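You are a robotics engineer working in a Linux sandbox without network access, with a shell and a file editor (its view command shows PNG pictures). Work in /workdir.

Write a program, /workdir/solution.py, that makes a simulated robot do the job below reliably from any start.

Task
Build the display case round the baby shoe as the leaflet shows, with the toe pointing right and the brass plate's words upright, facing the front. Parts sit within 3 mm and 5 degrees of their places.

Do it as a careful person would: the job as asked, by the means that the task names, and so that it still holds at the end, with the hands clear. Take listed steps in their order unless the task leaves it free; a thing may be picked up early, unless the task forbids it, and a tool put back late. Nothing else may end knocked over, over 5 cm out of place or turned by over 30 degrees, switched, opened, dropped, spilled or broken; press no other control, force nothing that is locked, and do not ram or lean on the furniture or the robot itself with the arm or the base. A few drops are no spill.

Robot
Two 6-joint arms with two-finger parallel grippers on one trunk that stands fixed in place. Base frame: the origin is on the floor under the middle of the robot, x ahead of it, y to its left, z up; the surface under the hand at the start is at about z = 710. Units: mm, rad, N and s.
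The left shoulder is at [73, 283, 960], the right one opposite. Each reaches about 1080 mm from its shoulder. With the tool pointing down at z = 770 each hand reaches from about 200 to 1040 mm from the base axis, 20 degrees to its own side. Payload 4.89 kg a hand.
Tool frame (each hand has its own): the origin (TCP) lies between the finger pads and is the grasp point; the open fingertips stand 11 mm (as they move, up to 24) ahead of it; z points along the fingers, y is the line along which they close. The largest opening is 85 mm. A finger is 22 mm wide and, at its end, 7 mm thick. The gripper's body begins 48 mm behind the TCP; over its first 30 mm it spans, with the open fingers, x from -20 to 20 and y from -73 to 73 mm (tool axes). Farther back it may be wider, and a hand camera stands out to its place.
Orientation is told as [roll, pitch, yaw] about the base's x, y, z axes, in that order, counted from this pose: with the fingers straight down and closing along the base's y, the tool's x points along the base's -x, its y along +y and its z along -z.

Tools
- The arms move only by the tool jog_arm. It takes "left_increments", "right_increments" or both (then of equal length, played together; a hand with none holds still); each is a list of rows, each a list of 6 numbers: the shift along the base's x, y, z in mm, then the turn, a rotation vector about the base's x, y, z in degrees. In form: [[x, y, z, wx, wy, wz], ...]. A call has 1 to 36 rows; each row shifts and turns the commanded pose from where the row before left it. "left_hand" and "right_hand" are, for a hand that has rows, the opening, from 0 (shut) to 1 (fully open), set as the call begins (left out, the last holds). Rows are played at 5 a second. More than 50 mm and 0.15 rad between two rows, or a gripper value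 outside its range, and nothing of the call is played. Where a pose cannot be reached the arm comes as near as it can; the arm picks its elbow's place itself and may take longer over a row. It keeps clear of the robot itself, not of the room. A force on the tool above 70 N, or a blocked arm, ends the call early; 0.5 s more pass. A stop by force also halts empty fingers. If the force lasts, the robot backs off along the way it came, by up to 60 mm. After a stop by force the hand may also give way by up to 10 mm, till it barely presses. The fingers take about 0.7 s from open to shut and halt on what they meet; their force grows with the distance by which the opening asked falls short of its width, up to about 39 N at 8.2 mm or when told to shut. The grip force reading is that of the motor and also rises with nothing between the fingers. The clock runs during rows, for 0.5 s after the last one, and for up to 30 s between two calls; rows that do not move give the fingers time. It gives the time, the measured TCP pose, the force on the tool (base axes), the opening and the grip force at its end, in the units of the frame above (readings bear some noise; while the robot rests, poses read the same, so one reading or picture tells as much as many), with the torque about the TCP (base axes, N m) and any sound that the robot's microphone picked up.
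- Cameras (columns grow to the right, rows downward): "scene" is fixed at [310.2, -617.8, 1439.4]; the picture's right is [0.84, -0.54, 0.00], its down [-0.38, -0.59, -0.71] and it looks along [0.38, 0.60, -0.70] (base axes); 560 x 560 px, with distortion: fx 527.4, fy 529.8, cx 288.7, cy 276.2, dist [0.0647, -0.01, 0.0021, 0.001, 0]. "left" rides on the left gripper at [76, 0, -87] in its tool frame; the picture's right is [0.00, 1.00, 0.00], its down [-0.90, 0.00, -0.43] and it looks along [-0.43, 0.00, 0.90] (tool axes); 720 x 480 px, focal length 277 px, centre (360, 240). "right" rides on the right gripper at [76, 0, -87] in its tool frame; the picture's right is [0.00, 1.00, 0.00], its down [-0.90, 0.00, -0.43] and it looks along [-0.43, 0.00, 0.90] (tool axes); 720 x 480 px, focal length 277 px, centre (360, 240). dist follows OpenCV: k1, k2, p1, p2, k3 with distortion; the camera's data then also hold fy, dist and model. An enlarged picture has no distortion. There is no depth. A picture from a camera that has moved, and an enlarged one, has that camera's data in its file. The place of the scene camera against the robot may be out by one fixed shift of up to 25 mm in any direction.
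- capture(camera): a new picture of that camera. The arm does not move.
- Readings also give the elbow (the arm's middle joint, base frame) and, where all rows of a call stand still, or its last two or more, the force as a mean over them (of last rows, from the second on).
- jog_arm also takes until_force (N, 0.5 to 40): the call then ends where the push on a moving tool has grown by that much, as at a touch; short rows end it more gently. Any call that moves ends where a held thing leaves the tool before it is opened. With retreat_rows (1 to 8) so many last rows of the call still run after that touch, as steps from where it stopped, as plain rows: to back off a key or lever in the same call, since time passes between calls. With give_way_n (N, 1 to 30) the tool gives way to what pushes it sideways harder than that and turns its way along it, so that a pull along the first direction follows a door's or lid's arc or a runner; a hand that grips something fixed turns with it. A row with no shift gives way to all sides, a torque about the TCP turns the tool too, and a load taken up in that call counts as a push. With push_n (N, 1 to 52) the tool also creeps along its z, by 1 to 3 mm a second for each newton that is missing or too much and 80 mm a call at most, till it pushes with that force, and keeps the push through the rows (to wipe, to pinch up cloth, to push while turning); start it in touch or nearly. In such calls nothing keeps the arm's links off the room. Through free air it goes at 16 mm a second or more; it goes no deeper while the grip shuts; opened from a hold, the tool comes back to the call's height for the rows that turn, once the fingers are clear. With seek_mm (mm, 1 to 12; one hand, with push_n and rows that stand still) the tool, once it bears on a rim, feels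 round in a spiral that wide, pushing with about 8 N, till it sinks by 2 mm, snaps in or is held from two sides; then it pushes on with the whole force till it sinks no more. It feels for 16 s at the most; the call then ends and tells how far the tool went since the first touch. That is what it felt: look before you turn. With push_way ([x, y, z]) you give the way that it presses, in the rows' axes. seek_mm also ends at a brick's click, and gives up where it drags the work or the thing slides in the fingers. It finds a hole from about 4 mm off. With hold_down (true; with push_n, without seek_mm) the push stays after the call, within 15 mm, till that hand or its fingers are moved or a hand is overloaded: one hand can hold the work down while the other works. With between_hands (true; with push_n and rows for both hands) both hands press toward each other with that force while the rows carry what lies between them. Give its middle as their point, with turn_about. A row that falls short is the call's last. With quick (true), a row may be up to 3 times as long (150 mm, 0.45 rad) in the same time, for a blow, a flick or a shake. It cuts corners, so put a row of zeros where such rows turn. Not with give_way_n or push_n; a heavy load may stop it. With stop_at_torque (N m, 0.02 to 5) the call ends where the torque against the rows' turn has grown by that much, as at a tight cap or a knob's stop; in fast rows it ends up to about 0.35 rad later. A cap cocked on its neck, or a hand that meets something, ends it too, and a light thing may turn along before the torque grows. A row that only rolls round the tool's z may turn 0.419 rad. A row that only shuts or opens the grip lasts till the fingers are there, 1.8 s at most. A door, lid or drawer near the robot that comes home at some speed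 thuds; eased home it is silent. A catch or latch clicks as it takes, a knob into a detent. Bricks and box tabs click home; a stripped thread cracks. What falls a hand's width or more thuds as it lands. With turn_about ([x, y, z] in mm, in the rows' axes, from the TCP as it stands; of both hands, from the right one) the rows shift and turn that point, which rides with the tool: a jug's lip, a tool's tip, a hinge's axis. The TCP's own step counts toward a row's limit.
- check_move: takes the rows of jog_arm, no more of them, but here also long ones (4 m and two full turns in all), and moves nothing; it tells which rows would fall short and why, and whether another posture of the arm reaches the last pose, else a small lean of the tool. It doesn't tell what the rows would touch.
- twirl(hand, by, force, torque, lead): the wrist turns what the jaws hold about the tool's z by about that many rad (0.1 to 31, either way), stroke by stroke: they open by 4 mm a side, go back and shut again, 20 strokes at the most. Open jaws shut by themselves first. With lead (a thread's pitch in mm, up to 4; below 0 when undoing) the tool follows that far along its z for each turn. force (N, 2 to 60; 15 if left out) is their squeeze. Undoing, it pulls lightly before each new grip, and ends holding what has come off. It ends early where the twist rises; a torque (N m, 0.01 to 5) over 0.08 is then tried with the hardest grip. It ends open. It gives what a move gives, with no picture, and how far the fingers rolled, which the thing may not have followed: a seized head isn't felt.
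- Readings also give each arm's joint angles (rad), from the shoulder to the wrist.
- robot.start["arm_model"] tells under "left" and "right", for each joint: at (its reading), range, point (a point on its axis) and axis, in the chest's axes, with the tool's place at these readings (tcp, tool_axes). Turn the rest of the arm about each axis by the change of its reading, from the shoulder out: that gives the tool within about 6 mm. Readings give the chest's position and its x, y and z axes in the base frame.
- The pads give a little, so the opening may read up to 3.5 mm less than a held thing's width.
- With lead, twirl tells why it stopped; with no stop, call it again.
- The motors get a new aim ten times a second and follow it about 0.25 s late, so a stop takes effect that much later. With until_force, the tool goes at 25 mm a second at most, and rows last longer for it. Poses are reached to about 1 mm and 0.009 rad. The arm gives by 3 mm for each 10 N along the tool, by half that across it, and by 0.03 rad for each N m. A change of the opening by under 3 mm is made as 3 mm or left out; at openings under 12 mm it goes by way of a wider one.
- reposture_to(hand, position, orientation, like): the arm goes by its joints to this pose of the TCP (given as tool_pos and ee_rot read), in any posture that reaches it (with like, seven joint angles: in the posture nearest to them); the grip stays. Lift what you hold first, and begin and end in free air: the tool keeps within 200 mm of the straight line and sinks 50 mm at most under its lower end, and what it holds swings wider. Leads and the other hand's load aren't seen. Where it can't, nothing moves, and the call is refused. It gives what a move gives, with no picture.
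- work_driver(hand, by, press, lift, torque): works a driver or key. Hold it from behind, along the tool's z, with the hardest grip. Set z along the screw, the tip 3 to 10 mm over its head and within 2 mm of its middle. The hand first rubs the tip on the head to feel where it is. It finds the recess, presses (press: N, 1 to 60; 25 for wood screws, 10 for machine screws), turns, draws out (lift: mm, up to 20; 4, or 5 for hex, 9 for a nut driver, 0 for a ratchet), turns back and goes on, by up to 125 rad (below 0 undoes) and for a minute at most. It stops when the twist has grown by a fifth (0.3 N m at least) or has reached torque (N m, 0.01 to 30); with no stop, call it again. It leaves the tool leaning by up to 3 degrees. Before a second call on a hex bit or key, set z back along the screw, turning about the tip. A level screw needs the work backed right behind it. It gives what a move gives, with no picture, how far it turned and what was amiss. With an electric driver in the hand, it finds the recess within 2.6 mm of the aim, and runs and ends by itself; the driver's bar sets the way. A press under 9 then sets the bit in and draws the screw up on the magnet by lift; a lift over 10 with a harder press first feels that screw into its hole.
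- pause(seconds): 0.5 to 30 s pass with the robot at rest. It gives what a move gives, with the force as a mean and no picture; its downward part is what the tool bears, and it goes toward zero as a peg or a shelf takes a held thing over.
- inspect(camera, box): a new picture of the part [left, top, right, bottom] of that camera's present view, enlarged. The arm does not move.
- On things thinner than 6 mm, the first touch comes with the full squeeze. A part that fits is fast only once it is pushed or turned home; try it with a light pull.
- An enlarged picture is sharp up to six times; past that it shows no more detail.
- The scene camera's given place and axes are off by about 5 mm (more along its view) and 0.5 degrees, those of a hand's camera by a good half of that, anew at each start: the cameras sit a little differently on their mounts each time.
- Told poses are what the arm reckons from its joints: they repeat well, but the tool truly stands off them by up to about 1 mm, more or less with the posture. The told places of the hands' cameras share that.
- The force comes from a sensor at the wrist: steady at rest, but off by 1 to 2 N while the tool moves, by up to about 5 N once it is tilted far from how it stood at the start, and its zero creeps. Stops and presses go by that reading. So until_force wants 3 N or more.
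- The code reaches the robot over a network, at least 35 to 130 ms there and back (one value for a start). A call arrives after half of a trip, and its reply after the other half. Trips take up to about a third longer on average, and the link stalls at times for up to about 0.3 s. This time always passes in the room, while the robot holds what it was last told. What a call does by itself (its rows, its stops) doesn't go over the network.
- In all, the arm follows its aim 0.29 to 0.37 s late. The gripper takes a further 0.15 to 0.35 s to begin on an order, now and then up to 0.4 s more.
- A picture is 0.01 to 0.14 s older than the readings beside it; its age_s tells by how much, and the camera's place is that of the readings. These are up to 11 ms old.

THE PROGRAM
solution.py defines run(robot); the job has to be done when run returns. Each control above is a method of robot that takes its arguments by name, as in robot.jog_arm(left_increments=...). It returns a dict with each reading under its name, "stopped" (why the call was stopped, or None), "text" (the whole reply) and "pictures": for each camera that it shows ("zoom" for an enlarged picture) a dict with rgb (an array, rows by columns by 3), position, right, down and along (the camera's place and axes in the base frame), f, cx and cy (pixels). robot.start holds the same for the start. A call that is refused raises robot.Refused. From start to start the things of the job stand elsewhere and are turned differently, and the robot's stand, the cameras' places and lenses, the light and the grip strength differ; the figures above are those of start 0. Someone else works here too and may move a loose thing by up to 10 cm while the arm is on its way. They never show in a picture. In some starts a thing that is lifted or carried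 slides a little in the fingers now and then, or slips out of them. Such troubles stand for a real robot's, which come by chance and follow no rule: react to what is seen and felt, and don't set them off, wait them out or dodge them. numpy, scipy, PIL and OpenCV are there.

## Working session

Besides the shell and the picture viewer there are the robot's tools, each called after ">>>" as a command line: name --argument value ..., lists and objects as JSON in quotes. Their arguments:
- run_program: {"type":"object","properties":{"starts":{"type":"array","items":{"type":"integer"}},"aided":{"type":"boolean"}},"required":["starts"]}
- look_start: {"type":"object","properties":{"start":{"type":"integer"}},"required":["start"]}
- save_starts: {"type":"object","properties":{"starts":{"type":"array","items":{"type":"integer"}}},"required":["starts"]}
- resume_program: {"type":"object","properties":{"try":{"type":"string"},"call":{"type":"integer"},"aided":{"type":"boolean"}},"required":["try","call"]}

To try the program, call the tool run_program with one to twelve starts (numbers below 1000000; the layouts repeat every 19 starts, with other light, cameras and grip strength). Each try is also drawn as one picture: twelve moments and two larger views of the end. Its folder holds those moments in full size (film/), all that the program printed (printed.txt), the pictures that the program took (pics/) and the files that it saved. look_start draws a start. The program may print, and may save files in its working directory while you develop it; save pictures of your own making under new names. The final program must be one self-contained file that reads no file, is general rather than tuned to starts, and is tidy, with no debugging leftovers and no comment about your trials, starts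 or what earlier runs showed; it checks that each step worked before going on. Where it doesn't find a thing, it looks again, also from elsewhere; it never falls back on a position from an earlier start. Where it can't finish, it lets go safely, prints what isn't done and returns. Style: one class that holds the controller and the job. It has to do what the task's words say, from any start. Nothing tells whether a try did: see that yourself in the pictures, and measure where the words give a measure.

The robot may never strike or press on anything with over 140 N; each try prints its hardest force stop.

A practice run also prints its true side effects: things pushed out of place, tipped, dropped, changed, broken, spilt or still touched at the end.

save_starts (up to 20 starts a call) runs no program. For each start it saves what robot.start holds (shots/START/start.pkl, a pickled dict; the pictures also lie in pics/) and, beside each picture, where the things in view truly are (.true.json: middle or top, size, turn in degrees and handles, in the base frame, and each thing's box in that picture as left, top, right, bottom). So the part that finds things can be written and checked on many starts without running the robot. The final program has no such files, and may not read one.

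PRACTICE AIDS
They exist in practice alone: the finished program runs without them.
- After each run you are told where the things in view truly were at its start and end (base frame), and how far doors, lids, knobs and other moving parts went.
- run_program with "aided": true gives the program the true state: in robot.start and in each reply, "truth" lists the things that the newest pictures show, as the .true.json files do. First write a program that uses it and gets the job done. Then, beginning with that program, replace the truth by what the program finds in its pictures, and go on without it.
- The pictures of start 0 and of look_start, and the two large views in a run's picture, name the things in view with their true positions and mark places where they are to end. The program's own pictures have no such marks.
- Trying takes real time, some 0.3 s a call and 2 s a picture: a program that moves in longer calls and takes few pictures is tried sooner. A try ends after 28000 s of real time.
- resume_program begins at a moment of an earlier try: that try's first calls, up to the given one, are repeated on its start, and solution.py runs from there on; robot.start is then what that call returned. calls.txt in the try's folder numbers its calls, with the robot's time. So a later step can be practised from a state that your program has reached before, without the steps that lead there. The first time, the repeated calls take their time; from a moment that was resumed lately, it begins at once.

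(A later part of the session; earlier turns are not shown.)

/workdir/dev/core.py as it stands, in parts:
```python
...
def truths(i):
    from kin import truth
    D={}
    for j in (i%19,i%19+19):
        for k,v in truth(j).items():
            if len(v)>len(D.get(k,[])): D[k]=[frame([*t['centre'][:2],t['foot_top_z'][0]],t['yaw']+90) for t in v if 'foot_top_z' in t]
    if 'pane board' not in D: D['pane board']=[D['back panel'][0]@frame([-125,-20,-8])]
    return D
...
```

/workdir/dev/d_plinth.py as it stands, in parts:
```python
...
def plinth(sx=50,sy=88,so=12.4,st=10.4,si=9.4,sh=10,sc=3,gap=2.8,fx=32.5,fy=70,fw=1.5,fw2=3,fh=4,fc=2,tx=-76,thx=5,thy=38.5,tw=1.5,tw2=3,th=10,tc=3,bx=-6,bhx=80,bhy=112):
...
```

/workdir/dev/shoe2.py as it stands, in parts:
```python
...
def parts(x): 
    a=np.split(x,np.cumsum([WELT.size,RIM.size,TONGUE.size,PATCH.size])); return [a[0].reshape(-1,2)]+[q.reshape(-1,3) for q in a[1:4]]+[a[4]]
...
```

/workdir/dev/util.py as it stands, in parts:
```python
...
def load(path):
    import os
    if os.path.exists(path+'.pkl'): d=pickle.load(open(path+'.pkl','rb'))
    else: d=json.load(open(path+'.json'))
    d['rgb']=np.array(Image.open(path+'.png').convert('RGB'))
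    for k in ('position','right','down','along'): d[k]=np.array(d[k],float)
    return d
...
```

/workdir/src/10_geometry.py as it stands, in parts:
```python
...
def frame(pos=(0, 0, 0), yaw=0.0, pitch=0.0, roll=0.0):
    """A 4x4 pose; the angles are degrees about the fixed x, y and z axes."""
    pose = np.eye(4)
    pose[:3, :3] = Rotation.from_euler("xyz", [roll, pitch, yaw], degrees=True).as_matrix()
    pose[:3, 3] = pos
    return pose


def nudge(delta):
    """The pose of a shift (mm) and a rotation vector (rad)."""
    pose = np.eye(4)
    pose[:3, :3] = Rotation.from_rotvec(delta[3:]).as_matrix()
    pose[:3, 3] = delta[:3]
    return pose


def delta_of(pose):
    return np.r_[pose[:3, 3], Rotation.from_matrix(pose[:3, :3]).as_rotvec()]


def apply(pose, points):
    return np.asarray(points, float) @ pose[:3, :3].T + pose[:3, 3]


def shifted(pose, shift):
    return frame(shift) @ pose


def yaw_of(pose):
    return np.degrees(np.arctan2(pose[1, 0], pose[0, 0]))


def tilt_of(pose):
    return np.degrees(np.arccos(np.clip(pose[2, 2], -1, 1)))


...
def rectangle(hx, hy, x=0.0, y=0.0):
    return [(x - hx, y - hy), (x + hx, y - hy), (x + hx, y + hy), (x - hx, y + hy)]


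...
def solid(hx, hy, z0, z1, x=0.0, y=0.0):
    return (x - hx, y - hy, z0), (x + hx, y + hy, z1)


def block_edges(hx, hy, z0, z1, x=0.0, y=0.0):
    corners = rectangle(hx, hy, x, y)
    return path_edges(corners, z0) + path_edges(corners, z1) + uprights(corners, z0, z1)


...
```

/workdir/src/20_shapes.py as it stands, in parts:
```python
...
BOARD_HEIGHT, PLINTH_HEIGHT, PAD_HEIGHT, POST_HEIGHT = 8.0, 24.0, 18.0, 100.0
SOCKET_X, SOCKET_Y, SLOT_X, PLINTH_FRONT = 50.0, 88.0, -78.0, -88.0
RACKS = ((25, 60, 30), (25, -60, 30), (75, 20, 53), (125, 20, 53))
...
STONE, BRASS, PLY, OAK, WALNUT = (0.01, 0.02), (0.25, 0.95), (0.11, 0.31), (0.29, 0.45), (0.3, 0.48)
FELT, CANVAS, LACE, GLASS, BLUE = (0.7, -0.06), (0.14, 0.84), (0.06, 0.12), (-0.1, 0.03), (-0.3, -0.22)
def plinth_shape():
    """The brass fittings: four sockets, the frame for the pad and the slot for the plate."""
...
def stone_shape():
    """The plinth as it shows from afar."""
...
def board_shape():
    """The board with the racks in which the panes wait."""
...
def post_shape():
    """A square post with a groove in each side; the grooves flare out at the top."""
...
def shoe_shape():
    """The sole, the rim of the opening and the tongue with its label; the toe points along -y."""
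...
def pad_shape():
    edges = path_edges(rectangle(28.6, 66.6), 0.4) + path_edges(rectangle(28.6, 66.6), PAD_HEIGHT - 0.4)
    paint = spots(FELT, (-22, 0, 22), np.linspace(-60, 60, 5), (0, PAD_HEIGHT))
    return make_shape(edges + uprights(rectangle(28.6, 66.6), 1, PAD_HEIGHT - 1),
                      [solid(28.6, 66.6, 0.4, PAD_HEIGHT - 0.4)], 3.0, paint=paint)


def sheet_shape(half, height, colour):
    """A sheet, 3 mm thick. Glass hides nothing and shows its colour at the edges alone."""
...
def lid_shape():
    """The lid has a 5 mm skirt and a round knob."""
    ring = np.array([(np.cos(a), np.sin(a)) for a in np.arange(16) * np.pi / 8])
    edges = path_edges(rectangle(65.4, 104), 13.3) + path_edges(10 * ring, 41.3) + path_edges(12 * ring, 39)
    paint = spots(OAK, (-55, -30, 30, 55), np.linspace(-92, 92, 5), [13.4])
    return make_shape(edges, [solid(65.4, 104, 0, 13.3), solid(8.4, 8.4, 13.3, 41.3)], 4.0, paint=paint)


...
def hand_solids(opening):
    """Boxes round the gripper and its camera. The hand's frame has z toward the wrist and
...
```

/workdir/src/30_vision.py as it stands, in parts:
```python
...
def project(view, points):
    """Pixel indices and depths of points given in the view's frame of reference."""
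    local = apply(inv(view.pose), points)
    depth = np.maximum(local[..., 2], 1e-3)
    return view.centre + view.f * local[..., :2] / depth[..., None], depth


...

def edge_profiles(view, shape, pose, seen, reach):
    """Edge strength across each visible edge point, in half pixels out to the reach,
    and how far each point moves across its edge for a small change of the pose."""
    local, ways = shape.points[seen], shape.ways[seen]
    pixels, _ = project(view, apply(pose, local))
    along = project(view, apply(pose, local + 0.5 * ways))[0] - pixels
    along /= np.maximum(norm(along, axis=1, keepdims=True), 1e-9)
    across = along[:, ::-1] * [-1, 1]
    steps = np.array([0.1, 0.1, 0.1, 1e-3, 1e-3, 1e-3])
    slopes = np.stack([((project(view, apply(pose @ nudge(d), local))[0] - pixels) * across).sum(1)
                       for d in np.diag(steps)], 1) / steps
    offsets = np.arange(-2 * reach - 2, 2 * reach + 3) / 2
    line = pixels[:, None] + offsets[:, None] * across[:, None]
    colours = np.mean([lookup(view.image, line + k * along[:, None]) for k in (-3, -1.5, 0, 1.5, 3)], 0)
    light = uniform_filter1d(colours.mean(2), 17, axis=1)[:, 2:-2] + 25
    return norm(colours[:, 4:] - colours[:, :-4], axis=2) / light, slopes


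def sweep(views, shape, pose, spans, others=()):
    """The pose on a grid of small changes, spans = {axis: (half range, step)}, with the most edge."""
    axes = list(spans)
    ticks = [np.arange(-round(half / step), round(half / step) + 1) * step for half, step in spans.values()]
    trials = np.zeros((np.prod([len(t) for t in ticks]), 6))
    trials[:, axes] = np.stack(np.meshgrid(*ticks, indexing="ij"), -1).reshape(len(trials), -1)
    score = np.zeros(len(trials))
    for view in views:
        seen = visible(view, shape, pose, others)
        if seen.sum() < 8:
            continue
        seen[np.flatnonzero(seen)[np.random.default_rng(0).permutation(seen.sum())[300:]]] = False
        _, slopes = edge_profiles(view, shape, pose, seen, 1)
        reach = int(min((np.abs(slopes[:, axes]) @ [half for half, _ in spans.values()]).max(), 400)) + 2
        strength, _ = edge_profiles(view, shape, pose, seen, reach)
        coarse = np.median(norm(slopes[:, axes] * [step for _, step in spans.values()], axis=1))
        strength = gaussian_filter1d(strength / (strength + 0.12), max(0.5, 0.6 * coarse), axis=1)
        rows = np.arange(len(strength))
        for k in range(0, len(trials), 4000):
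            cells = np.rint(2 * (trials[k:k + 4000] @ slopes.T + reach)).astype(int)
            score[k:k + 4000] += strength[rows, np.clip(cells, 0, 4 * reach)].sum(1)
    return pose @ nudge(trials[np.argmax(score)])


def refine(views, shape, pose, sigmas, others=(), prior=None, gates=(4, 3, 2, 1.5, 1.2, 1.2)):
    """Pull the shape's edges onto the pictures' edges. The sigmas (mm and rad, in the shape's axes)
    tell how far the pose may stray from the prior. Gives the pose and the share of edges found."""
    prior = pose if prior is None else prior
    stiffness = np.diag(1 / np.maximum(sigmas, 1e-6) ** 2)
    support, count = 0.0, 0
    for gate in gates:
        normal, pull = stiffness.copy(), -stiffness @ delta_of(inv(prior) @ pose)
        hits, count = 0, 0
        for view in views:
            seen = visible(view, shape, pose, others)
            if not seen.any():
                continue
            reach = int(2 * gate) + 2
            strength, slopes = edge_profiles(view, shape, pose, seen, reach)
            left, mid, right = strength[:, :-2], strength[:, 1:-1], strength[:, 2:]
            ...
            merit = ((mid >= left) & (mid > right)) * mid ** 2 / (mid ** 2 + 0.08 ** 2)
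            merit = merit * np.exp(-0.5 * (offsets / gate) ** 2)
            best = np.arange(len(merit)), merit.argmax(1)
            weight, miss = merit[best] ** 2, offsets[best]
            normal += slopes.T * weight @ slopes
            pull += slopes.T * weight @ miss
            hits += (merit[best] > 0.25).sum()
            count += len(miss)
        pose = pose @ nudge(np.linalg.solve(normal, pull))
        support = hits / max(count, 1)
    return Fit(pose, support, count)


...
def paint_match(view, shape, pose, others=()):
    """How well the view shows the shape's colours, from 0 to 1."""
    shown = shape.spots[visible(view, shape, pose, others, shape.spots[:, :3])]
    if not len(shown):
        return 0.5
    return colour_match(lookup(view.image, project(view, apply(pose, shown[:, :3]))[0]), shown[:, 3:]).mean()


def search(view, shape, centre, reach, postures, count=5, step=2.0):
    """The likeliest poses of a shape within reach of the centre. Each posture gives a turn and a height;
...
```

```bash
cd /workdir; cat > src/00_head.py <<'E'
"""Builds the display case round the baby shoe."""
from collections import namedtuple
from functools import cache
from itertools import product
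from types import SimpleNamespace

import cv2
import numpy as np
from numpy.linalg import inv, norm
from scipy.interpolate import CubicSpline
from scipy.ndimage import gaussian_filter1d, uniform_filter1d
from scipy.optimize import least_squares
from scipy.spatial.transform import Rotation

SIDE = {"left": 1, "right": -1}
FULL_OPENING = 85.0
ARM_STRETCH, WRIST_OFFSET, WRIST_LINK, WRIST_TO_TCP = 808.0, 127.0, 100.0, 242.0
TABLE_HEIGHT, SAFE_HEIGHT = 710.0, 890.0
ATTEMPTS = 6

Shape = namedtuple("Shape", "points ways solids spots")
Kind = namedtuple("Kind", "shape outline bounds turns width entry grips")
View = namedtuple("View", "image pose f centre screens")
Fit = namedtuple("Fit", "pose support count")
Plan = namedtuple("Plan", "hand grip spin")


E
python - <<'E'
s=open('/workdir/src/10_geometry.py').read()
s=s.replace('''def yaw_of(''','''def raised(pose, height):
    """The pose, lifted to the height if it is below it."""
    return shifted(pose, [0, 0, max(0.0, height - pose[2, 3])])


def between(start, end, pace):
    """Poses from one pose to another, at most the pace (mm) and 7.5 degrees apart."""
    a, b = (np.r_[p[:3, 3], Rotation.from_matrix(p[:3, :3]).as_euler("xyz", degrees=True)[::-1]] for p in (start, end))
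    count = int(np.ceil(max(1, norm((b - a)[:3]) / pace, np.abs(b - a)[3:].sum() / 7.5)))
    return [frame(values[:3], *values[3:]) for values in np.linspace(a, b, count + 1)[1:]]


def yaw_of(''')
s=s.replace('''def block_edges''','''def corners_of(pose, solids, margin=0.0):
    """The corners of one box round all the boxes."""
    return apply(pose, list(product(*zip(solids[:, 0].min(0) - margin, solids[:, 1].max(0) + margin))))


def gap(first, second):
    """The room between two sets of boxes, each given as (pose, boxes); negative where they overlap."""
    a, b = first[0][:3, :3].T, second[0][:3, :3].T
    axes = np.vstack([a, b, np.cross(a[:, None], b).reshape(9, 3)])
    axes = axes[norm(axes, axis=1) > 0.05]
    axes = (axes / norm(axes, axis=1, keepdims=True)).T
    middles = [apply(pose, boxes.mean(1)) @ axes for pose, boxes in (first, second)]
    halves = [(boxes[:, 1] - boxes[:, 0]) / 2 @ np.abs(pose[:3, :3].T @ axes) for pose, boxes in (first, second)]
    return (np.abs(middles[0][:, None] - middles[1]) - halves[0][:, None] - halves[1]).max(2).min()


def block_edges''')
open('/workdir/src/10_geometry.py','w').write(s)

s=open('/workdir/src/30_vision.py').read()
s=s.replace("def edge_profiles(view, shape, pose, seen, reach):","def edge_profiles(view, shape, pose, pivot, seen, reach):")
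s=s.replace("and how far each point moves across its edge for a small change of the pose.","and how far each point moves across its edge for a small change of the pose about the pivot.")
s=s.replace("""    slopes = np.stack([((project(view, apply(pose @ nudge(d), local))[0] - pixels) * across).sum(1)
""","""    slopes = np.stack([((project(view, apply(changed(pose, pivot, d), local))[0] - pixels) * across).sum(1)
""")
s=s.replace("def sweep(views, shape, pose, spans, others=()):","def sweep(views, shape, pose, pivot, spans, others=()):")
s=s.replace("edge_profiles(view, shape, pose, seen,","edge_profiles(view, shape, pose, pivot, seen,")
s=s.replace("return pose @ nudge(trials[np.argmax(score)])","return changed(pose, pivot, trials[np.argmax(score)])")
s=s.replace("def refine(views, shape, pose, sigmas, others=(), prior=None, gates=(4, 3, 2, 1.5, 1.2, 1.2)):","def refine(views, shape, pose, pivot, sigmas, others=(), prior=None, gates=(4, 3, 2, 1.5, 1.2, 1.2)):")
s=s.replace("in the shape's axes)","in the pivot's axes)")
s=s.replace("-stiffness @ delta_of(inv(prior) @ pose)","-stiffness @ delta_of(inv(prior @ pivot) @ pose @ pivot)")
s=s.replace("pose = pose @ nudge(np.linalg.solve(normal, pull))","pose = changed(pose, pivot, np.linalg.solve(normal, pull))")
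s=s.replace("def edge_profiles(",'''def changed(pose, pivot, delta):
    """The pose after a small change in the axes of a pivot that rides with it."""
    return pose @ pivot @ nudge(delta) @ inv(pivot)


def edge_profiles(''')
open('/workdir/src/30_vision.py','w').write(s)
E
cat > src/25_kit.py <<'E'


def grips(points, yaws, pitches):
    """Poses of the hand, best first, that bring the middle of the fingertips' pads to one of the points."""
    return [(rank, frame(point, yaw, pitch) @ frame((0, 0, 12)))
            for rank, (pitch, point) in enumerate(product(pitches, points)) for yaw in yaws]


def kind(shape, bounds, turns=(0,), width=0.0, entry=0.0, holds=(), outline=None):
    """A sort of thing: its edges, the room it takes, the turns that leave it looking the same,
    its width between the jaws, the height over its seat at which it enters, and its grips."""
    return Kind(shape, outline or shape, np.array(bounds, float), turns, width, entry, holds)


def thing(name, sort, place=None, home=None):
    """One thing, with its place on the plinth and the place on the board where it comes packed."""
    return SimpleNamespace(name=name, kind=sort, place=place, home=home, pose=None, fitted=False)


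def pane_kind(half, colour, offsets):
    return kind(sheet_shape(half, 99, colour), [solid(1.5, half, 0, 99)], (0, 180), 3, POST_HEIGHT,
                grips([(0, y, 86) for y in offsets], [-90], (-25, -35, -12)))


def make_plinth():
    fittings = [solid(12.5, 12.5, 0, 10, x, y) for x, y in rectangle(SOCKET_X, SOCKET_Y)]
    fittings += [solid(32.8, 70.8, 0, 5), solid(5, 38.8, 0, 9, SLOT_X), solid(80, 112, -PLINTH_HEIGHT, 0, -8)]
    return thing("plinth", kind(plinth_shape(), fittings, outline=stone_shape()))


def make_board():
    rails = [solid(3, half, 0, 16, x + side, y) for x, y, half in RACKS for side in (-5.1, 5.1)]
    return thing("pane board", kind(board_shape(), rails + [solid(150, 120, -BOARD_HEIGHT, 0)]))


def make_parts():
    """The parts in the leaflet's order."""
    pad = kind(pad_shape(), [solid(29, 67, 0, PAD_HEIGHT)], (0, 180), 58, 5,
               grips([(0, y, 15) for y in (0, -12, 12, -24, 24, -36, 36)], [-90], [0]))
    plate = kind(sheet_shape(35, 32, BRASS), [solid(1.5, 35, 0, 32)], (0,), 3, 9, grips([(0, 0, 30.5)], (-90, 90), [0]))
    shoe = kind(shoe_shape(), [solid(26.5, 30, 0, 30, 0, -30), solid(20, 30, 0, 50, -1, 30)], (0,), 36, 0,
                grips([(-1.5, y, 19) for y in (15, 30)], (-90, 90), (0, -15)))
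    post = kind(post_shape(), [solid(9, 9, 0, POST_HEIGHT)], (0, 90, 180, 270), 18, 10,
                grips([(0, 0, 86)], [0], (-25, -35, -12, -45)))
    lid = kind(lid_shape(), [solid(65.5, 104, 0, 13.5), solid(12, 12, 13.5, 41.5)], (0, 180), 24, 5,
               grips([(0, 0, 33)], (0, 90), (-20, -30, -8)))
    long_pane, back_panel = (pane_kind(82.5, colour, (30, 10)) for colour in (GLASS, BLUE))
    short_pane = pane_kind(44.5, GLASS, (5,))
    return [thing("felt pad", pad, frame(), frame((-110, -35, 0))),
            thing("brass plate", plate, frame((SLOT_X, 0, 0))),
            thing("baby shoe", shoe, frame((0, 0, PAD_HEIGHT))),
            thing("back right post", post, frame((SOCKET_X, -SOCKET_Y, 0)), frame((-40, -90, 0))),
            thing("back left post", post, frame((SOCKET_X, SOCKET_Y, 0)), frame((-40, -30, 0))),
            thing("front right post", post, frame((-SOCKET_X, -SOCKET_Y, 0)), frame((-40, 30, 0))),
            thing("front left post", post, frame((-SOCKET_X, SOCKET_Y, 0)), frame((-40, 90, 0))),
            thing("long pane", long_pane, frame((-SOCKET_X, 0, 0)), frame((75, 20, 0))),
            thing("back panel", back_panel, frame((SOCKET_X, 0, 0)), frame((125, 20, 0))),
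            thing("right pane", short_pane, frame((0, -SOCKET_Y, 0), 90), frame((25, -60, 0))),
            thing("left pane", short_pane, frame((0, SOCKET_Y, 0), 90), frame((25, 60, 0))),
            thing("lid", lid, frame((0, 0, POST_HEIGHT - 5)))]


E
cat > src/40_base.py <<'E'


# ---------------------------------------------------------------- the job

class CaseBuilder:
    """Drives both arms and builds the case. A step that goes wrong raises RuntimeError and is tried anew."""

    def __init__(self, robot):
        self.robot = robot
        self.reading = robot.start
        self.aim = {hand: self.read_pose(hand) for hand in SIDE}
        self.mounts = {hand: [] for hand in SIDE}
        self.lens_offset = {hand: np.eye(4) for hand in SIDE}
        self.lens = {hand: robot.start["pictures"][hand] for hand in SIDE}
        for hand in SIDE:
            self.note_camera(hand, self.lens[hand])
        self.plinth, self.board, self.parts = make_plinth(), make_board(), make_parts()
        self.held = None

    # ------------------------------------------------------------ moving

    def read_pose(self, hand):
        roll, pitch, yaw = np.degrees(self.reading[f"{hand}_ee_rot"])
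        return frame(self.reading[f"{hand}_tool_pos"], yaw, pitch, roll)

    def opening(self, hand):
        return self.reading[f"{hand}_grip_width"]

    def play(self, hand, rows, **options):
        """Plays rows in as many calls as they need; tells whether all of them ran."""
        for k in range(0, len(rows), 36):
            self.reading = self.robot.jog_arm(**{f"{hand}_increments": rows[k:k + 36]}, **options)
            if self.reading["stopped"]:
                self.aim[hand] = self.read_pose(hand)
                return False
        return True

    def move(self, hand, *goals, pace=40.0, **options):
        """Moves through the goals at the pace (mm a row) and lets the arm settle."""
        rows = []
        for goal in goals:
            for step in between(self.aim[hand], goal, pace):
                turn = Rotation.from_matrix(step[:3, :3] @ self.aim[hand][:3, :3].T).as_rotvec(degrees=True)
                rows.append(np.r_[step[:3, 3] - self.aim[hand][:3, 3], turn].tolist())
                self.aim[hand] = step
        return self.play(hand, rows + [[0.0] * 6] * 2, **options)

    def shift(self, hand, offset, **options):
        return self.move(hand, shifted(self.aim[hand], offset), **options)

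    def steer(self, hand, goal, point=(0, 0, 0), **options):
        """Brings a point that rides with the hand to where the goal puts it, going by the readings.
        A turn too small for the arm to make is left out."""
        now = self.read_pose(hand)
        if norm(delta_of(inv(now) @ goal)[3:]) < 0.008:
            return self.shift(hand, apply(goal, point) - apply(now, point), **options)
        return self.move(hand, goal @ inv(now) @ self.aim[hand], **options)

    def set_jaws(self, hand, opening):
        self.play(hand, [[0.0] * 6] * 4, **{f"{hand}_hand": float(np.clip(opening / FULL_OPENING, 0, 1))})

    def travel(self, hand, goal):
        """Takes an empty hand to a pose at or above the safe height, with the other one out of the way."""
        for other in SIDE:
            if other != hand:
                self.park(other)
        self.cross(hand, raised(goal, SAFE_HEIGHT))

    def cross(self, hand, goal):
        if not self.move(hand, raised(self.aim[hand], SAFE_HEIGHT), goal):
            raise RuntimeError(f"the {hand} arm was stopped on its way")

    def park(self, hand):
        rest = frame((420, SIDE[hand] * 520, 1000))
        if norm(self.aim[hand] - rest) > 1:
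            self.cross(hand, rest)

    def stretch(self, hand, pose):
        """The distance from shoulder to wrist that a pose of the hand calls for."""
        shoulder = np.add(self.robot.start["chest position"], self.robot.start["arm_model"][hand]["point"][0])
        wrist = apply(pose, [0, 0, WRIST_TO_TCP]) - shoulder
        heading = np.arctan2(wrist[1], wrist[0]) + SIDE[hand] * np.arcsin(min(1, WRIST_OFFSET / norm(wrist[:2])))
        sideways = np.array([-np.sin(heading), np.cos(heading), 0])
        link = np.cross(sideways, pose[:3, 2])
        return norm(wrist - WRIST_LINK * link / norm(link) + SIDE[hand] * WRIST_OFFSET * sideways)

    def in_reach(self, hand, pose):
        turn = SIDE[hand] * yaw_of(pose)
        return -130 < turn < 105 and tilt_of(pose) < 60 and self.stretch(hand, pose) <= ARM_STRETCH

    # ------------------------------------------------------------ looking

    def note_camera(self, hand, picture):
        """Gives the camera's told pose, and notes how it sits on the hand."""
        pose = frame(picture["position"])
        pose[:3, :3] = Rotation.from_matrix(np.stack([picture[k] for k in ("right", "down", "along")], 1)).as_matrix()
        if len(self.mounts[hand]) < 12:
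            self.mounts[hand].append(inv(self.read_pose(hand)) @ pose)
        return pose

    def mount(self, hand):
        """The camera's true pose in the hand's frame."""
        first = self.mounts[hand][0]
        return first @ nudge(np.mean([delta_of(inv(first) @ m) for m in self.mounts[hand]], 0)) @ self.lens_offset[hand]

    def look(self, hand, points):
        """A picture from the hand's camera, enlarged on the points to at most four pixels a millimetre."""
        lens = self.lens[hand]
        size = np.array(lens["rgb"].shape[1::-1])
        whole = View(None, self.read_pose(hand) @ self.mount(hand), lens["f"], np.array([lens["cx"], lens["cy"]]), ())
        pixels, depths = project(whole, points)
        low, high = np.clip([pixels.min(0) - 8, pixels.max(0) + 8], 0, size)
        share = np.clip(max(*(high - low) / size, lens["f"] / np.median(depths) / 4), 1 / 6, 1)
        span = np.minimum(np.ceil(share * size / [3, 2]) * [3, 2], size)
        corner = np.clip(np.rint((low + high - span) / 2), 0, size - span)
        picture = self.robot.inspect(camera=hand, box=[int(v) for v in (*corner, *(corner + span))])["pictures"]["zoom"]
        pose = self.note_camera(hand, picture) @ self.lens_offset[hand]
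        image = cv2.GaussianBlur(picture["rgb"].astype(np.float32), (0, 0), 0.7)
        screens = [(pose @ inv(self.mount(hand)), np.delete(hand_solids(self.opening(hand)), 3, 0))]
        return View(image, pose, picture["f"], np.array([picture["cx"], picture["cy"]]) - 0.5, screens)

    def vantage(self, hand, point, distance, yaw=0.0, pitch=0.0):
        """A pose in reach that shows the point clear of the fingers, leaning the hand back if need be."""
        for lean in np.arange(0, 45, 3):
            pose = frame((0, 0, 0), yaw, pitch - lean)
            pose[:3, 3] = point - apply(pose @ self.mount(hand), distance * np.array([0, -0.26, 0.966]))
            pose = raised(pose, SAFE_HEIGHT)
            if self.in_reach(hand, pose):
                return pose
        return None

E
cat > src/50_find.py <<'E'
    # ------------------------------------------------------------ finding things

    def known(self, *apart):
        return [item for item in (self.plinth, self.board, *self.parts)
                if item.pose is not None and not any(item is other for other in apart)]

    def screens(self, item):
        """What may hide the item."""
        return [(other.pose, other.kind.shape.solids) for other in self.known(item, self.board)]

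    def settle_plinth(self, pose):
        """Notes the plinth's pose; what is built goes with it."""
        for part in self.parts:
            if part.fitted:
                part.pose = pose @ inv(self.plinth.pose) @ part.pose
        self.plinth.pose = pose

    def match(self, view, item, guess, slack):
        """The pose of a resting thing within the slack (mm) of the guess, or None if the view doesn't show it."""
        shape, others = item.kind.shape, self.screens(item)
        pivot = inv(guess) @ frame(guess[:3, 3])
        radius = norm(apply(inv(pivot), shape.points)[:, :2], axis=1).max()
        turn = min(0.14, slack / radius)
        spans = {0: (slack, slack / 10), 1: (slack, slack / 10), 2: (slack / 2, slack / 4), 5: (turn, turn / 5)}
        pose = sweep([view], shape, guess, pivot, spans, others)
        fit = refine([view], shape, pose, pivot, np.array([slack, slack, slack / 3, 0.004, 0.004, turn]) / 2, others, guess)
        return fit.pose if self.convincing(view, item, fit, others) else None

    def convincing(self, view, item, fit, others):
        return fit.count >= 25 and fit.support >= 0.62 and paint_match(view, item.kind.shape, fit.pose, others) >= 0.25

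    def recognise(self, hand, item, guess, slack=6.0):
        """Looks for a thing at about the guess, from where the hand is, and notes its pose."""
        pose = self.match(self.look(hand, corners_of(guess, item.kind.bounds, slack)), item, guess, slack)
        if pose is None:
            return False
        if item is self.plinth:
            self.settle_plinth(pose)
        item.pose = pose
        return True

    def postures(self, item):
        """The ways in which a thing may rest."""
        if item is self.plinth or item is self.board:
            height = TABLE_HEIGHT + (PLINTH_HEIGHT if item is self.plinth else BOARD_HEIGHT)
            return [frame((0, 0, height), yaw) for yaw in range(-60, 61, 2)]
        half = 180 / len(item.kind.turns)
        step = np.clip(np.degrees(4 / norm(item.kind.shape.points[:, :2], axis=1).max()), 2, 10)
        return [frame((0, 0, TABLE_HEIGHT + BOARD_HEIGHT), yaw) for yaw in np.arange(-half, half, step)]

    def scan(self, hand, item, centre, reach):
        """Searches round a point from where the hand is, and checks the best finds in enlarged pictures."""
        view = self.look(hand, [(x, y, TABLE_HEIGHT + z) for x, y in rectangle(reach, reach, *centre[:2]) for z in (0, 80)])
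        others = [(other.pose, other.kind.bounds) for other in self.known(item, self.board, self.plinth)]
        guesses = [guess for guess in search(view, item.kind.outline, centre, reach, self.postures(item), 12)
                   if all(gap((guess, item.kind.bounds), other) > -2 for other in others)]
        return any(self.recognise(hand, item, guess, 8.0) for guess in guesses[:4])

    def find(self, item):
        """Searches where the thing was last seen and then the whole table, from several sides."""
        areas = [] if item.pose is None else [(item.pose[:3, 3], 150, yaw) for yaw in (0, 50)]
        areas += [((760, y), 230, yaw) for yaw in (0, 50) for y in (-1, 380, -380)]
        for centre, reach, yaw in areas:
            hand = "left" if centre[1] > 0 else "right"
            pose = self.vantage(hand, [*centre[:2], TABLE_HEIGHT + 20], 300 + 0.7 * reach, -SIDE[hand] * yaw)
            if pose is not None:
                self.travel(hand, pose)
                self.set_jaws(hand, FULL_OPENING)
                if self.scan(hand, item, centre, reach):
                    return
        raise RuntimeError(f"the {item.name} is nowhere to be seen")

    def calibrate(self, hand):
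        """Finds how the camera really sits on the hand, from views of the plinth from several sides."""
        for _ in range(3):
            sights = []
            for yaw, pitch in ((0, -25), (0, 0), (45, 0), (90, 0), (80, -25), (40, -25)):
                pose = self.vantage(hand, apply(self.plinth.pose, [-10, 0, 0]), 300, -SIDE[hand] * yaw, pitch)
                if pose is None:
                    continue
                self.travel(hand, pose)
                view = self.look(hand, apply(self.plinth.pose, self.plinth.kind.shape.points))
                rough = self.match(view, self.plinth, self.plinth.pose, 10.0)
                if rough is not None:
                    fit = refine([view], self.plinth.kind.shape, rough, np.eye(4), np.array([5, 5, 5, 0.02, 0.02, 0.02]))
                    sights.append((view.pose, fit.pose))

            def misses(x):
                return np.concatenate([delta_of(inv(frame(x[6:9], x[9])) @ camera @ nudge(x[:6]) @ inv(camera) @ seen)
                                       * [1, 1, 1, 200, 200, 200] for camera, seen in sights] + [x[:3] / 20])

            if len(sights) >= 4:
                result = least_squares(misses, np.r_[np.zeros(6), self.plinth.pose[:3, 3], yaw_of(self.plinth.pose)])
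                if np.abs(result.fun).max() < 1.5:
                    self.lens_offset[hand] = self.lens_offset[hand] @ nudge(result.x[:6])
                    self.settle_plinth(frame(result.x[6:9], result.x[9]))
                    return
            self.find(self.plinth)
        raise RuntimeError(f"the {hand} camera could not be calibrated")

    def survey(self):
        """Finds the plinth, calibrates the cameras on it and finds the parts."""
        plate, shoe, lid = self.parts[1], self.parts[2], self.parts[-1]
        self.find(self.plinth)
        for hand, items in (("right", (lid, shoe)), ("left", (self.board,))):
            self.calibrate(hand)
            centre = apply(self.plinth.pose, [-60, SIDE[hand] * 300, 0])
            self.travel(hand, frame((centre[0] - 130, centre[1] - SIDE[hand] * 30, 1060), 0, -12))
            for item in items:
                if not self.scan(hand, item, centre, 220):
                    self.find(item)
            if hand == "right":
                packed = [(plate, lid.pose @ frame((-195, -70, 0)))]
            else:
                packed = [(part, self.board.pose @ part.home) for part in self.parts if part.home is not None]
            for part, guess in packed:
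                part.pose = guess
            for part in [part for part, guess in packed if not self.recognise(hand, part, guess)]:
                self.find(part)

E
cat > src/60_build.py <<'E'
    # ------------------------------------------------------------ planning

    def room(self, bodies, *apart):
        """The least gap between the bodies and the table or any known thing."""
        obstacles = [(frame(), np.array([solid(3000, 3000, 0, TABLE_HEIGHT)]))]
        obstacles += [(item.pose, item.kind.bounds) for item in self.known(*apart)]
        return min(gap(body, obstacle) for body in bodies for obstacle in obstacles)

    @staticmethod
    def approach_opening(part):
        return part.kind.width + (26 if part.kind.entry == 0 else 14)

    def can_work(self, hand, part, pose, grip):
        """Whether the hand reaches the part at this pose, and also when it lifts it over the others."""
        lifted = shifted(pose @ grip, [0, 0, max(0, self.plinth.pose[2, 3] + POST_HEIGHT + 10 - pose[2, 3])])
        return self.in_reach(hand, pose @ grip) and self.in_reach(hand, raised(lifted, SAFE_HEIGHT))

    def plan(self, part):
        """Chooses the hand, the grip and the part's turn in its seat, by reach and by room for the fingers."""
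        options = []
        for hand, (rank, grip), turn, spin in product(SIDE, part.kind.grips, part.kind.turns, part.kind.turns):
            start, end = part.pose @ frame(yaw=turn), self.plinth.pose @ part.place @ frame(yaw=spin)
            if self.can_work(hand, part, start, grip) and self.can_work(hand, part, end, grip):
                twist = sum(abs(SIDE[hand] * yaw_of(pose @ grip) + 25) for pose in (start, end))
                cost = rank + twist / 100 + 3 * (SIDE[hand] * start[1, 3] < 0)
                options.append((cost, Plan(hand, frame(yaw=turn) @ grip, spin - turn)))
        best, most = None, -np.inf
        for _, plan in sorted(options, key=lambda option: option[0]):
            ends = (part.pose, self.plinth.pose @ part.place @ frame(yaw=plan.spin))
            bodies = [(shifted(pose @ plan.grip, [0, 0, lift]), hand_solids(opening)) for pose in ends
                      for lift, opening in ((0, part.kind.width), (0, self.approach_opening(part)),
                                            (30, self.approach_opening(part)))]
            room = self.room(bodies, part)
            if room > most:
                best, most = plan, room
            if most > 1.5:
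                break
        return best if most > -2 else None

    # ------------------------------------------------------------ picking

    def pick(self, part, plan):
        """Takes the part, looking at it from above and once more from close by."""
        hand, grip = plan.hand, plan.grip
        self.travel(hand, part.pose @ grip)
        self.set_jaws(hand, self.approach_opening(part))
        for slack in (6.0, 3.0):
            if not self.recognise(hand, part, part.pose, slack):
                self.find(part)
                raise RuntimeError("it was not where it had been")
            top = corners_of(part.pose, part.kind.bounds)[:, 2].max()
            if not self.steer(hand, raised(part.pose @ grip, top + 33), pace=5, until_force=6):
                raise RuntimeError("something was in the way above it")
        if not self.steer(hand, part.pose @ grip, pace=3, until_force=5):
            raise RuntimeError("the fingers met something")
        self.set_jaws(hand, 0)
        self.held = SimpleNamespace(part=part, hand=hand, pose=inv(self.read_pose(hand)) @ part.pose)
        if not -6 < self.opening(hand) - part.kind.width < (12 if part.kind.entry == 0 else 2):
            raise RuntimeError("the jaws did not close on it")
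        middle = apply(self.held.pose, apply(grip, [0, 0, -12]))
        self.held.pose = shifted(self.held.pose, [0, -middle[1], 0])

    def carry(self, seat):
        """Carries the held part to just over its seat, as low as the things in between allow."""
        part, hand = self.held.part, self.held.hand
        start, end = self.aim[hand], shifted(seat, [0, 0, part.kind.entry + 10]) @ inv(self.held.pose)
        for height in np.arange(max(start[2, 3] + 20, end[2, 3]), 1000, 5):
            path = [raised(start, height), *between(raised(start, height), raised(end, height), 25)]
            bodies = [body for pose in path
                      for body in ((pose, hand_solids(self.opening(hand))), (pose @ self.held.pose, part.kind.bounds))]
            if self.room(bodies, part) > 9:
                break
        if not (self.shift(hand, [0, 0, 20], pace=4) and self.move(hand, path[0], path[-1], pace=25)
                and self.move(hand, end, pace=20)):
            raise RuntimeError("the way to its place was cut short")

    # ------------------------------------------------------------ placing

    def measure_held(self, view):
        """Finds how the part sits in the fingers. It may have slid or swung in the plane of the pads."""
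        part, held = self.held.part, self.held
        hand_pose = view.pose @ inv(self.mount(held.hand))
        guess, pivot = hand_pose @ held.pose, inv(held.pose) @ frame((0, 0, -12))
        shape, others = part.kind.shape, self.screens(part)
        loose = 0.05 if part.kind.entry == 0 or part is self.parts[-1] else 0.005
        sigmas = np.array([4, 0.3 + 20 * loose, 4, loose, 0.1, loose])
        fits = []
        for shift, turn in ((2.5, 0.025), (12, 0.2)):
            spans = {0: (shift, shift / 12), 2: (shift, shift / 12), 4: (turn, turn / 12)}
            spans.update({1: (1, 0.5)} if loose < 0.01 else {5: (0.08, 0.02)})
            fits.append(refine([view], shape, sweep([view], shape, guess, pivot, spans, others), pivot, sigmas, others, guess))
        fit = fits[1] if fits[1].support > fits[0].support + 0.05 else fits[0]
        if not self.convincing(view, part, fit, others):
            return False
        part.pose, held.pose = fit.pose, inv(hand_pose) @ fit.pose
        return True

    def line_up(self, spin):
        """Measures the held part and the plinth from one spot, and gives the seat once the part hangs over it."""
        part, hand = self.held.part, self.held.hand
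        for _ in range(4):
            part.pose = self.read_pose(hand) @ self.held.pose
            if not self.measure_held(self.look(hand, corners_of(part.pose, part.kind.bounds, 8))):
                raise RuntimeError("it is not seen in the fingers")
            if not self.recognise(hand, self.plinth, self.plinth.pose, 3.0):
                raise RuntimeError("the plinth is not where it was")
            seat = self.plinth.pose @ part.place @ frame(yaw=spin)
            hover = shifted(seat, [0, 0, part.kind.entry + 10])
            miss = delta_of(inv(hover) @ part.pose)
            if norm(miss[:3]) < 3 and norm(miss[3:]) < 0.015:
                return seat
            if not self.steer(hand, hover @ inv(self.held.pose), self.held.pose[:3, 3], pace=4, until_force=6):
                raise RuntimeError("it met something over its place")
        raise RuntimeError("it does not come to rest in the fingers")

    def guide(self, pose, pace, force=5.0):
        """Brings the held part to a pose, stopping at a touch."""
        return self.steer(self.held.hand, pose @ inv(self.held.pose), self.held.pose[:3, 3], pace=pace, until_force=force)

    def held_miss(self, seat):
        return apply(inv(seat) @ self.read_pose(self.held.hand), self.held.pose[:3, 3])

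    def hover_at(self, pose):
        """Brings the held part to a pose in free air, from above, as exactly as the arm can."""
        for _ in range(3):
            if not self.guide(pose, 3):
                return False
            if norm(self.held_miss(pose)[:2]) < 0.45:
                break
            self.shift(self.held.hand, [0, 0, 4], pace=4)
        return True

    def thread_pane(self, seat):
        """Starts a pane in its grooves: one corner first, then against that post, then the other corner."""
        half = self.held.part.kind.bounds[0, 1, 1]
        side = np.sign(apply(inv(self.held.pose) @ self.mount(self.held.hand), [0, 0, 0])[1])
        lean = frame(roll=-side * np.degrees(2.6 / half)) @ frame((0, -side * half, 0))
        if not self.hover_at(seat @ frame((0, side * (half - 1.5), POST_HEIGHT + 3)) @ lean):
            return False
        hand, outward = self.held.hand, side * seat[:3, 1]
        return (self.shift(hand, [0, 0, -6.5], pace=1, until_force=4)
                and self.shift(hand, 2.8 * outward, pace=1, until_force=4)
                and self.shift(hand, [0, 0, -6], pace=1, until_force=4)
                and self.guide(shifted(seat, [0, 0, POST_HEIGHT - 11]), 1.5))

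    def insert(self, seat):
        """Lowers the held part till it is felt to rest; tells whether that was in its seat."""
        hand, entry = self.held.hand, self.held.part.kind.entry
        if entry == POST_HEIGHT:
            entered = self.thread_pane(seat) and self.shift(hand, [0, 0, 5 - self.held_miss(seat)[2]], pace=4, until_force=7)
        else:
            entered = self.hover_at(shifted(seat, [0, 0, entry + 3]))
        if entered:
            self.shift(hand, [0, 0, -3.5 - self.held_miss(seat)[2]], pace=0.8, until_force=5)
        return self.held_miss(seat)[2] < 1.5

    def put(self, spin):
        part, hand = self.held.part, self.held.hand
        self.carry(self.plinth.pose @ part.place @ frame(yaw=spin))
        for _ in range(4):
            seat = self.line_up(spin)
            if self.insert(seat):
                part.pose = seat
                self.let_go()
                return
            self.shift(hand, [0, 0, part.kind.entry + 10 - self.held_miss(seat)[2]], pace=4)
        raise RuntimeError("it does not go into its place")

    def let_go(self):
        part, hand = self.held.part, self.held.hand
        self.set_jaws(hand, self.approach_opening(part))
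        self.held = None
        self.shift(hand, [0, 0, 45], pace=8)
        self.cross(hand, raised(self.aim[hand], SAFE_HEIGHT))

    def in_place(self, part, shift=1.8, turn=3.0):
        """Whether the part, as last seen, is within so many mm and degrees of its place."""
        middle = corners_of(np.eye(4), part.kind.bounds).mean(0)
        misses = [inv(self.plinth.pose @ part.place @ frame(yaw=spin)) @ part.pose for spin in part.kind.turns]
        return any(norm(apply(miss, middle) - middle) < shift and np.degrees(norm(delta_of(miss)[3:])) < turn
                   for miss in misses)

    def check(self, hand, part):
        """Looks whether the part that was let go sits in its place."""
        self.set_jaws(hand, FULL_OPENING)
        if not (self.recognise(hand, self.plinth, self.plinth.pose, 3.0) and self.recognise(hand, part, part.pose, 3.0)):
            raise RuntimeError("it is not seen in its place")
        part.fitted = self.in_place(part)
        if not part.fitted:
            raise RuntimeError("it sits off its place")

    def install(self, part):
        plan = self.plan(part)
        if plan is None:
            raise RuntimeError("no grip reaches it")
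        self.pick(part, plan)
        self.put(plan.spin)
        self.check(plan.hand, part)

    # ------------------------------------------------------------ moving the plinth

    def pull_plinth(self):
        """Draws the plinth nearer by its slot, as far as the hands need to reach all places on it."""
        def all_in_reach(plinth):
            return all(any(self.can_work("left" if part.pose[1, 3] > 0 else "right", part,
                                         shifted(plinth, [5, 0, 0]) @ part.place @ frame(yaw=spin), grip)
                           for (rank, grip), spin in product(part.kind.grips, part.kind.turns) if rank == 0)
                       for part in self.parts)

        distance = next((d for d in range(0, 200, 10) if all_in_reach(self.plinth.pose @ frame((-d, 0, 0)))), 200)
        if distance == 0:
            return
        hand = min(SIDE, key=lambda h: self.stretch(h, self.plinth.pose @ frame((SLOT_X, 0, 26), -90 * SIDE[h])))
        grip = frame((SLOT_X, 0, 26.5), -90 * SIDE[hand])
        self.travel(hand, self.plinth.pose @ grip)
        self.set_jaws(hand, 26)
        if not self.recognise(hand, self.plinth, self.plinth.pose):
            raise RuntimeError("the plinth is not where it was")
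        self.steer(hand, shifted(self.plinth.pose @ grip, [0, 0, 25]), pace=20)
        if not self.steer(hand, self.plinth.pose @ grip, pace=3, until_force=6):
            raise RuntimeError("the fingers met something at the slot")
        self.set_jaws(hand, 0)
        before = self.read_pose(hand)
        self.shift(hand, -distance * self.plinth.pose[:3, 0], pace=5, until_force=35)
        self.set_jaws(hand, 26)
        self.settle_plinth(shifted(self.plinth.pose, (self.read_pose(hand) - before)[:3, 3] * [1, 1, 0]))
        self.cross(hand, raised(self.aim[hand], SAFE_HEIGHT))
        if not self.recognise(hand, self.plinth, self.plinth.pose):
            self.find(self.plinth)

    def build(self):
        self.survey()
        self.pull_plinth()
        for part in self.parts:
            self.install(part)
        for hand in SIDE:
            self.park(hand)


def run(robot):
    CaseBuilder(robot).build()
E
cat > dev/t_plan.py <<'E'
from core import *
import glob,time
exec(''.join(open(f).read() for f in sorted(glob.glob('/workdir/src/[4-9]*.py'))))
class R: pass
def setup(i):
    r=R(); r.start=pickle.load(open(f'/workdir/shots/{i}/start.pkl','rb')); b=CaseBuilder(r); T=truths(i)
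    b.plinth.pose=T['stone plinth'][0]@frame([8,0,24]); b.board.pose=T['pane board'][0]@frame([0,0,8])
    for p in b.parts:
        if p.home is not None: p.pose=b.board.pose@p.home
    b.parts[1].pose=T['brass plate'][0]; b.parts[2].pose=T['baby shoe'][0]; b.parts[-1].pose=T['case lid'][0]@frame([0,0,-5])
    return b
if __name__=='__main__':
  for i in range(19):
    b=setup(i); t=time.time()
    def ok(plinth): return all(any(b.can_work("left" if p.pose[1,3]>0 else "right",p,shifted(plinth,[5,0,0])@p.place@frame(yaw=s),g) for (rk,g),s in product(p.kind.grips,p.kind.turns) if rk==0) for p in b.parts)
    d=next((d for d in range(0,200,10) if ok(b.plinth.pose@frame((-d,0,0)))),200)
    out=[f"slot {min(b.stretch(h,raised(b.plinth.pose@frame((SLOT_X,0,26),-90*SIDE[h]),890)) for h in SIDE):.0f}",np.round((inv(b.parts[-1].pose)@b.parts[1].pose)[:2,3]).astype(int)]
    b.plinth.pose=b.plinth.pose@frame((-d,0,0))
    for p in b.parts:
        pl=b.plan(p)
        if pl is None: out.append('NONE'); sp=0
        else:
            sp=pl.spin; out.append(f"{pl.hand[0]}{yaw_of(p.pose@pl.grip):.0f}/{yaw_of(b.plinth.pose@p.place@frame(yaw=sp)@pl.grip):.0f}/{tilt_of(pl.grip):.0f}"+(f"y{pl.grip[1,3]:.0f}" if p.name=='felt pad' else ''))
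        p.pose=b.plinth.pose@p.place@frame(yaw=sp)
    print(i,d,*out)
E
cd dev; python t_plan.py
```

```text
0 0 slot 676 [-196  -69] l-89/-89/0y-24 r100/91/0 r-77/91/0 l1/1/25 l1/1/25 l1/1/25 l1/1/25 l-89/-89/25 l-89/-89/25 l-89/1/25 l-89/1/25 r10/1/20
1 110 slot 770 [-195  -69] l-84/-94/0y-24 r95/86/0 r26/-94/0 l6/-4/25 l6/-4/25 l6/-4/25 l6/-4/25 l-84/-94/25 l-84/-94/25 l-84/-4/25 l-84/-4/25 r5/-4/20
2 0 slot 608 [-195  -69] l-89/-97/0y-24 r91/83/0 r113/83/0 l1/-7/25 l1/-7/25 l1/-7/25 l1/-7/25 l-89/-97/25 l-89/-97/25 l-89/-7/25 l-89/-7/25 r1/-7/20
3 30 slot 698 [-195  -71] l-92/-92/0y-24 r86/88/0 r19/88/0 l-2/-2/25 l-2/-2/25 l-2/-2/25 l-2/-2/25 l-92/-92/25 l-92/-92/25 l-92/-2/25 l-92/-2/25 r-4/-2/20
4 0 slot 643 [-195  -71] l-88/-88/0y-24 r97/92/0 r-2/-88/0 l2/2/25 l2/2/25 l2/2/25 l2/2/25 l-88/-88/25 l-88/-88/25 l-88/2/25 l-88/2/25 r7/2/20
5 10 slot 703 [-195  -70] l-92/-85/0y-24 r90/95/0 r114/95/0 l-2/5/25 l-2/5/25 l-2/5/25 l-2/5/25 l-92/-85/25 l-92/-85/25 l-92/5/25 l-92/5/25 r0/5/20
6 0 slot 595 [-194  -70] l-89/-89/0y-24 r91/91/0 r130/91/0 l1/1/25 l1/1/25 l1/1/25 l1/1/25 l-89/-89/25 l-89/-89/25 l-89/1/25 l-89/1/25 r1/1/20
7 70 slot 671 [-195  -69] l-84/-91/0y-24 r96/89/0 r-59/89/0 l6/-1/25 l6/-1/25 l6/-1/25 l6/-1/25 l-84/-91/25 l-84/-91/25 l-84/-1/25 l-84/-1/25 r6/-1/20
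8 130 slot 637 [-195  -71] l-97/72/0y-24 r83/72/0 r-14/72/0 r-7/-18/25 l-7/-18/25 l-7/-18/25 l-7/-18/25 l-97/-108/25 NONE l-97/-18/25 l-97/-18/25 r-7/-18/20
9 50 slot 759 [-195  -70] l-88/-86/0y-24 r95/94/0 r39/-86/0 l2/4/25 l2/4/25 l2/4/25 l2/4/25 l-88/-86/25 l-88/-86/25 l-88/4/25 l-88/4/25 r5/4/20
10 20 slot 634 [-196  -71] l-96/-95/0y-24 r84/85/0 r92/85/0 l-6/-5/25 l-6/-5/25 l-6/-5/25 l-6/-5/25 l-96/-95/25 l-96/-95/25 l-96/-5/25 l-96/-5/25 r-6/-5/20
11 0 slot 684 [-196  -69] l-93/-93/0y-24 r92/87/0 r115/87/0 l-3/-3/25 l-3/-3/25 l-3/-3/25 l-3/-3/25 l-93/-93/25 l-93/-93/25 l-93/-3/25 l-93/-3/25 r2/-3/20
12 80 slot 761 [-195  -72] l-94/86/0y-24 r88/86/0 r-21/-94/0 l-4/-4/25 l-4/-4/25 l-4/-4/25 l-4/-4/25 NONE NONE l-94/-4/25 l-94/-4/25 r-2/-4/20
13 120 slot 664 [-195  -70] l-92/-92/0y-24 r90/88/0 r-65/88/0 l-2/-2/25 l-2/-2/25 l-2/-2/25 l-2/-2/25 l-92/-92/25 l-92/-92/35 l-92/-2/25 l-92/-2/25 r0/-2/20
14 0 slot 664 [-196  -70] l-88/-96/0y-24 r92/84/0 r-63/84/0 l2/-6/25 l2/-6/25 l2/-6/25 l2/-6/25 l-88/-96/25 l-88/-96/25 l-88/-6/25 l-88/-6/25 r2/-6/20
15 0 slot 581 [-194  -71] l-95/-97/0y-24 r90/83/0 r6/-97/0 l-5/-7/25 l-5/-7/25 l-5/-7/25 l-5/-7/25 l-95/-97/25 l-95/-97/25 l-95/-7/25 l-95/-7/25 r0/-7/20
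16 60 slot 626 [-196  -70] l-97/-98/0y-24 r88/82/0 r103/82/0 l-7/-8/25 l-7/-8/25 l-7/-8/25 l-7/-8/25 l-97/-98/25 l-97/-98/25 l-97/-8/25 l-97/-8/25 r-2/-8/20
17 0 slot 616 [-196  -71] l-92/-92/0y-24 r92/88/0 r14/88/0 l-2/-2/25 l-2/-2/25 l-2/-2/25 l-2/-2/25 l-92/-92/25 l-92/-92/25 l-92/-2/25 l-92/-2/25 r2/-2/20
18 0 slot 695 [-196  -70] l-92/-86/0y-24 r85/94/0 r-15/94/0 l-2/4/25 l-2/4/25 l-2/4/25 l-2/4/25 l-92/-86/25 l-92/-86/25 l-92/4/25 l-92/4/25 r-5/4/20
```

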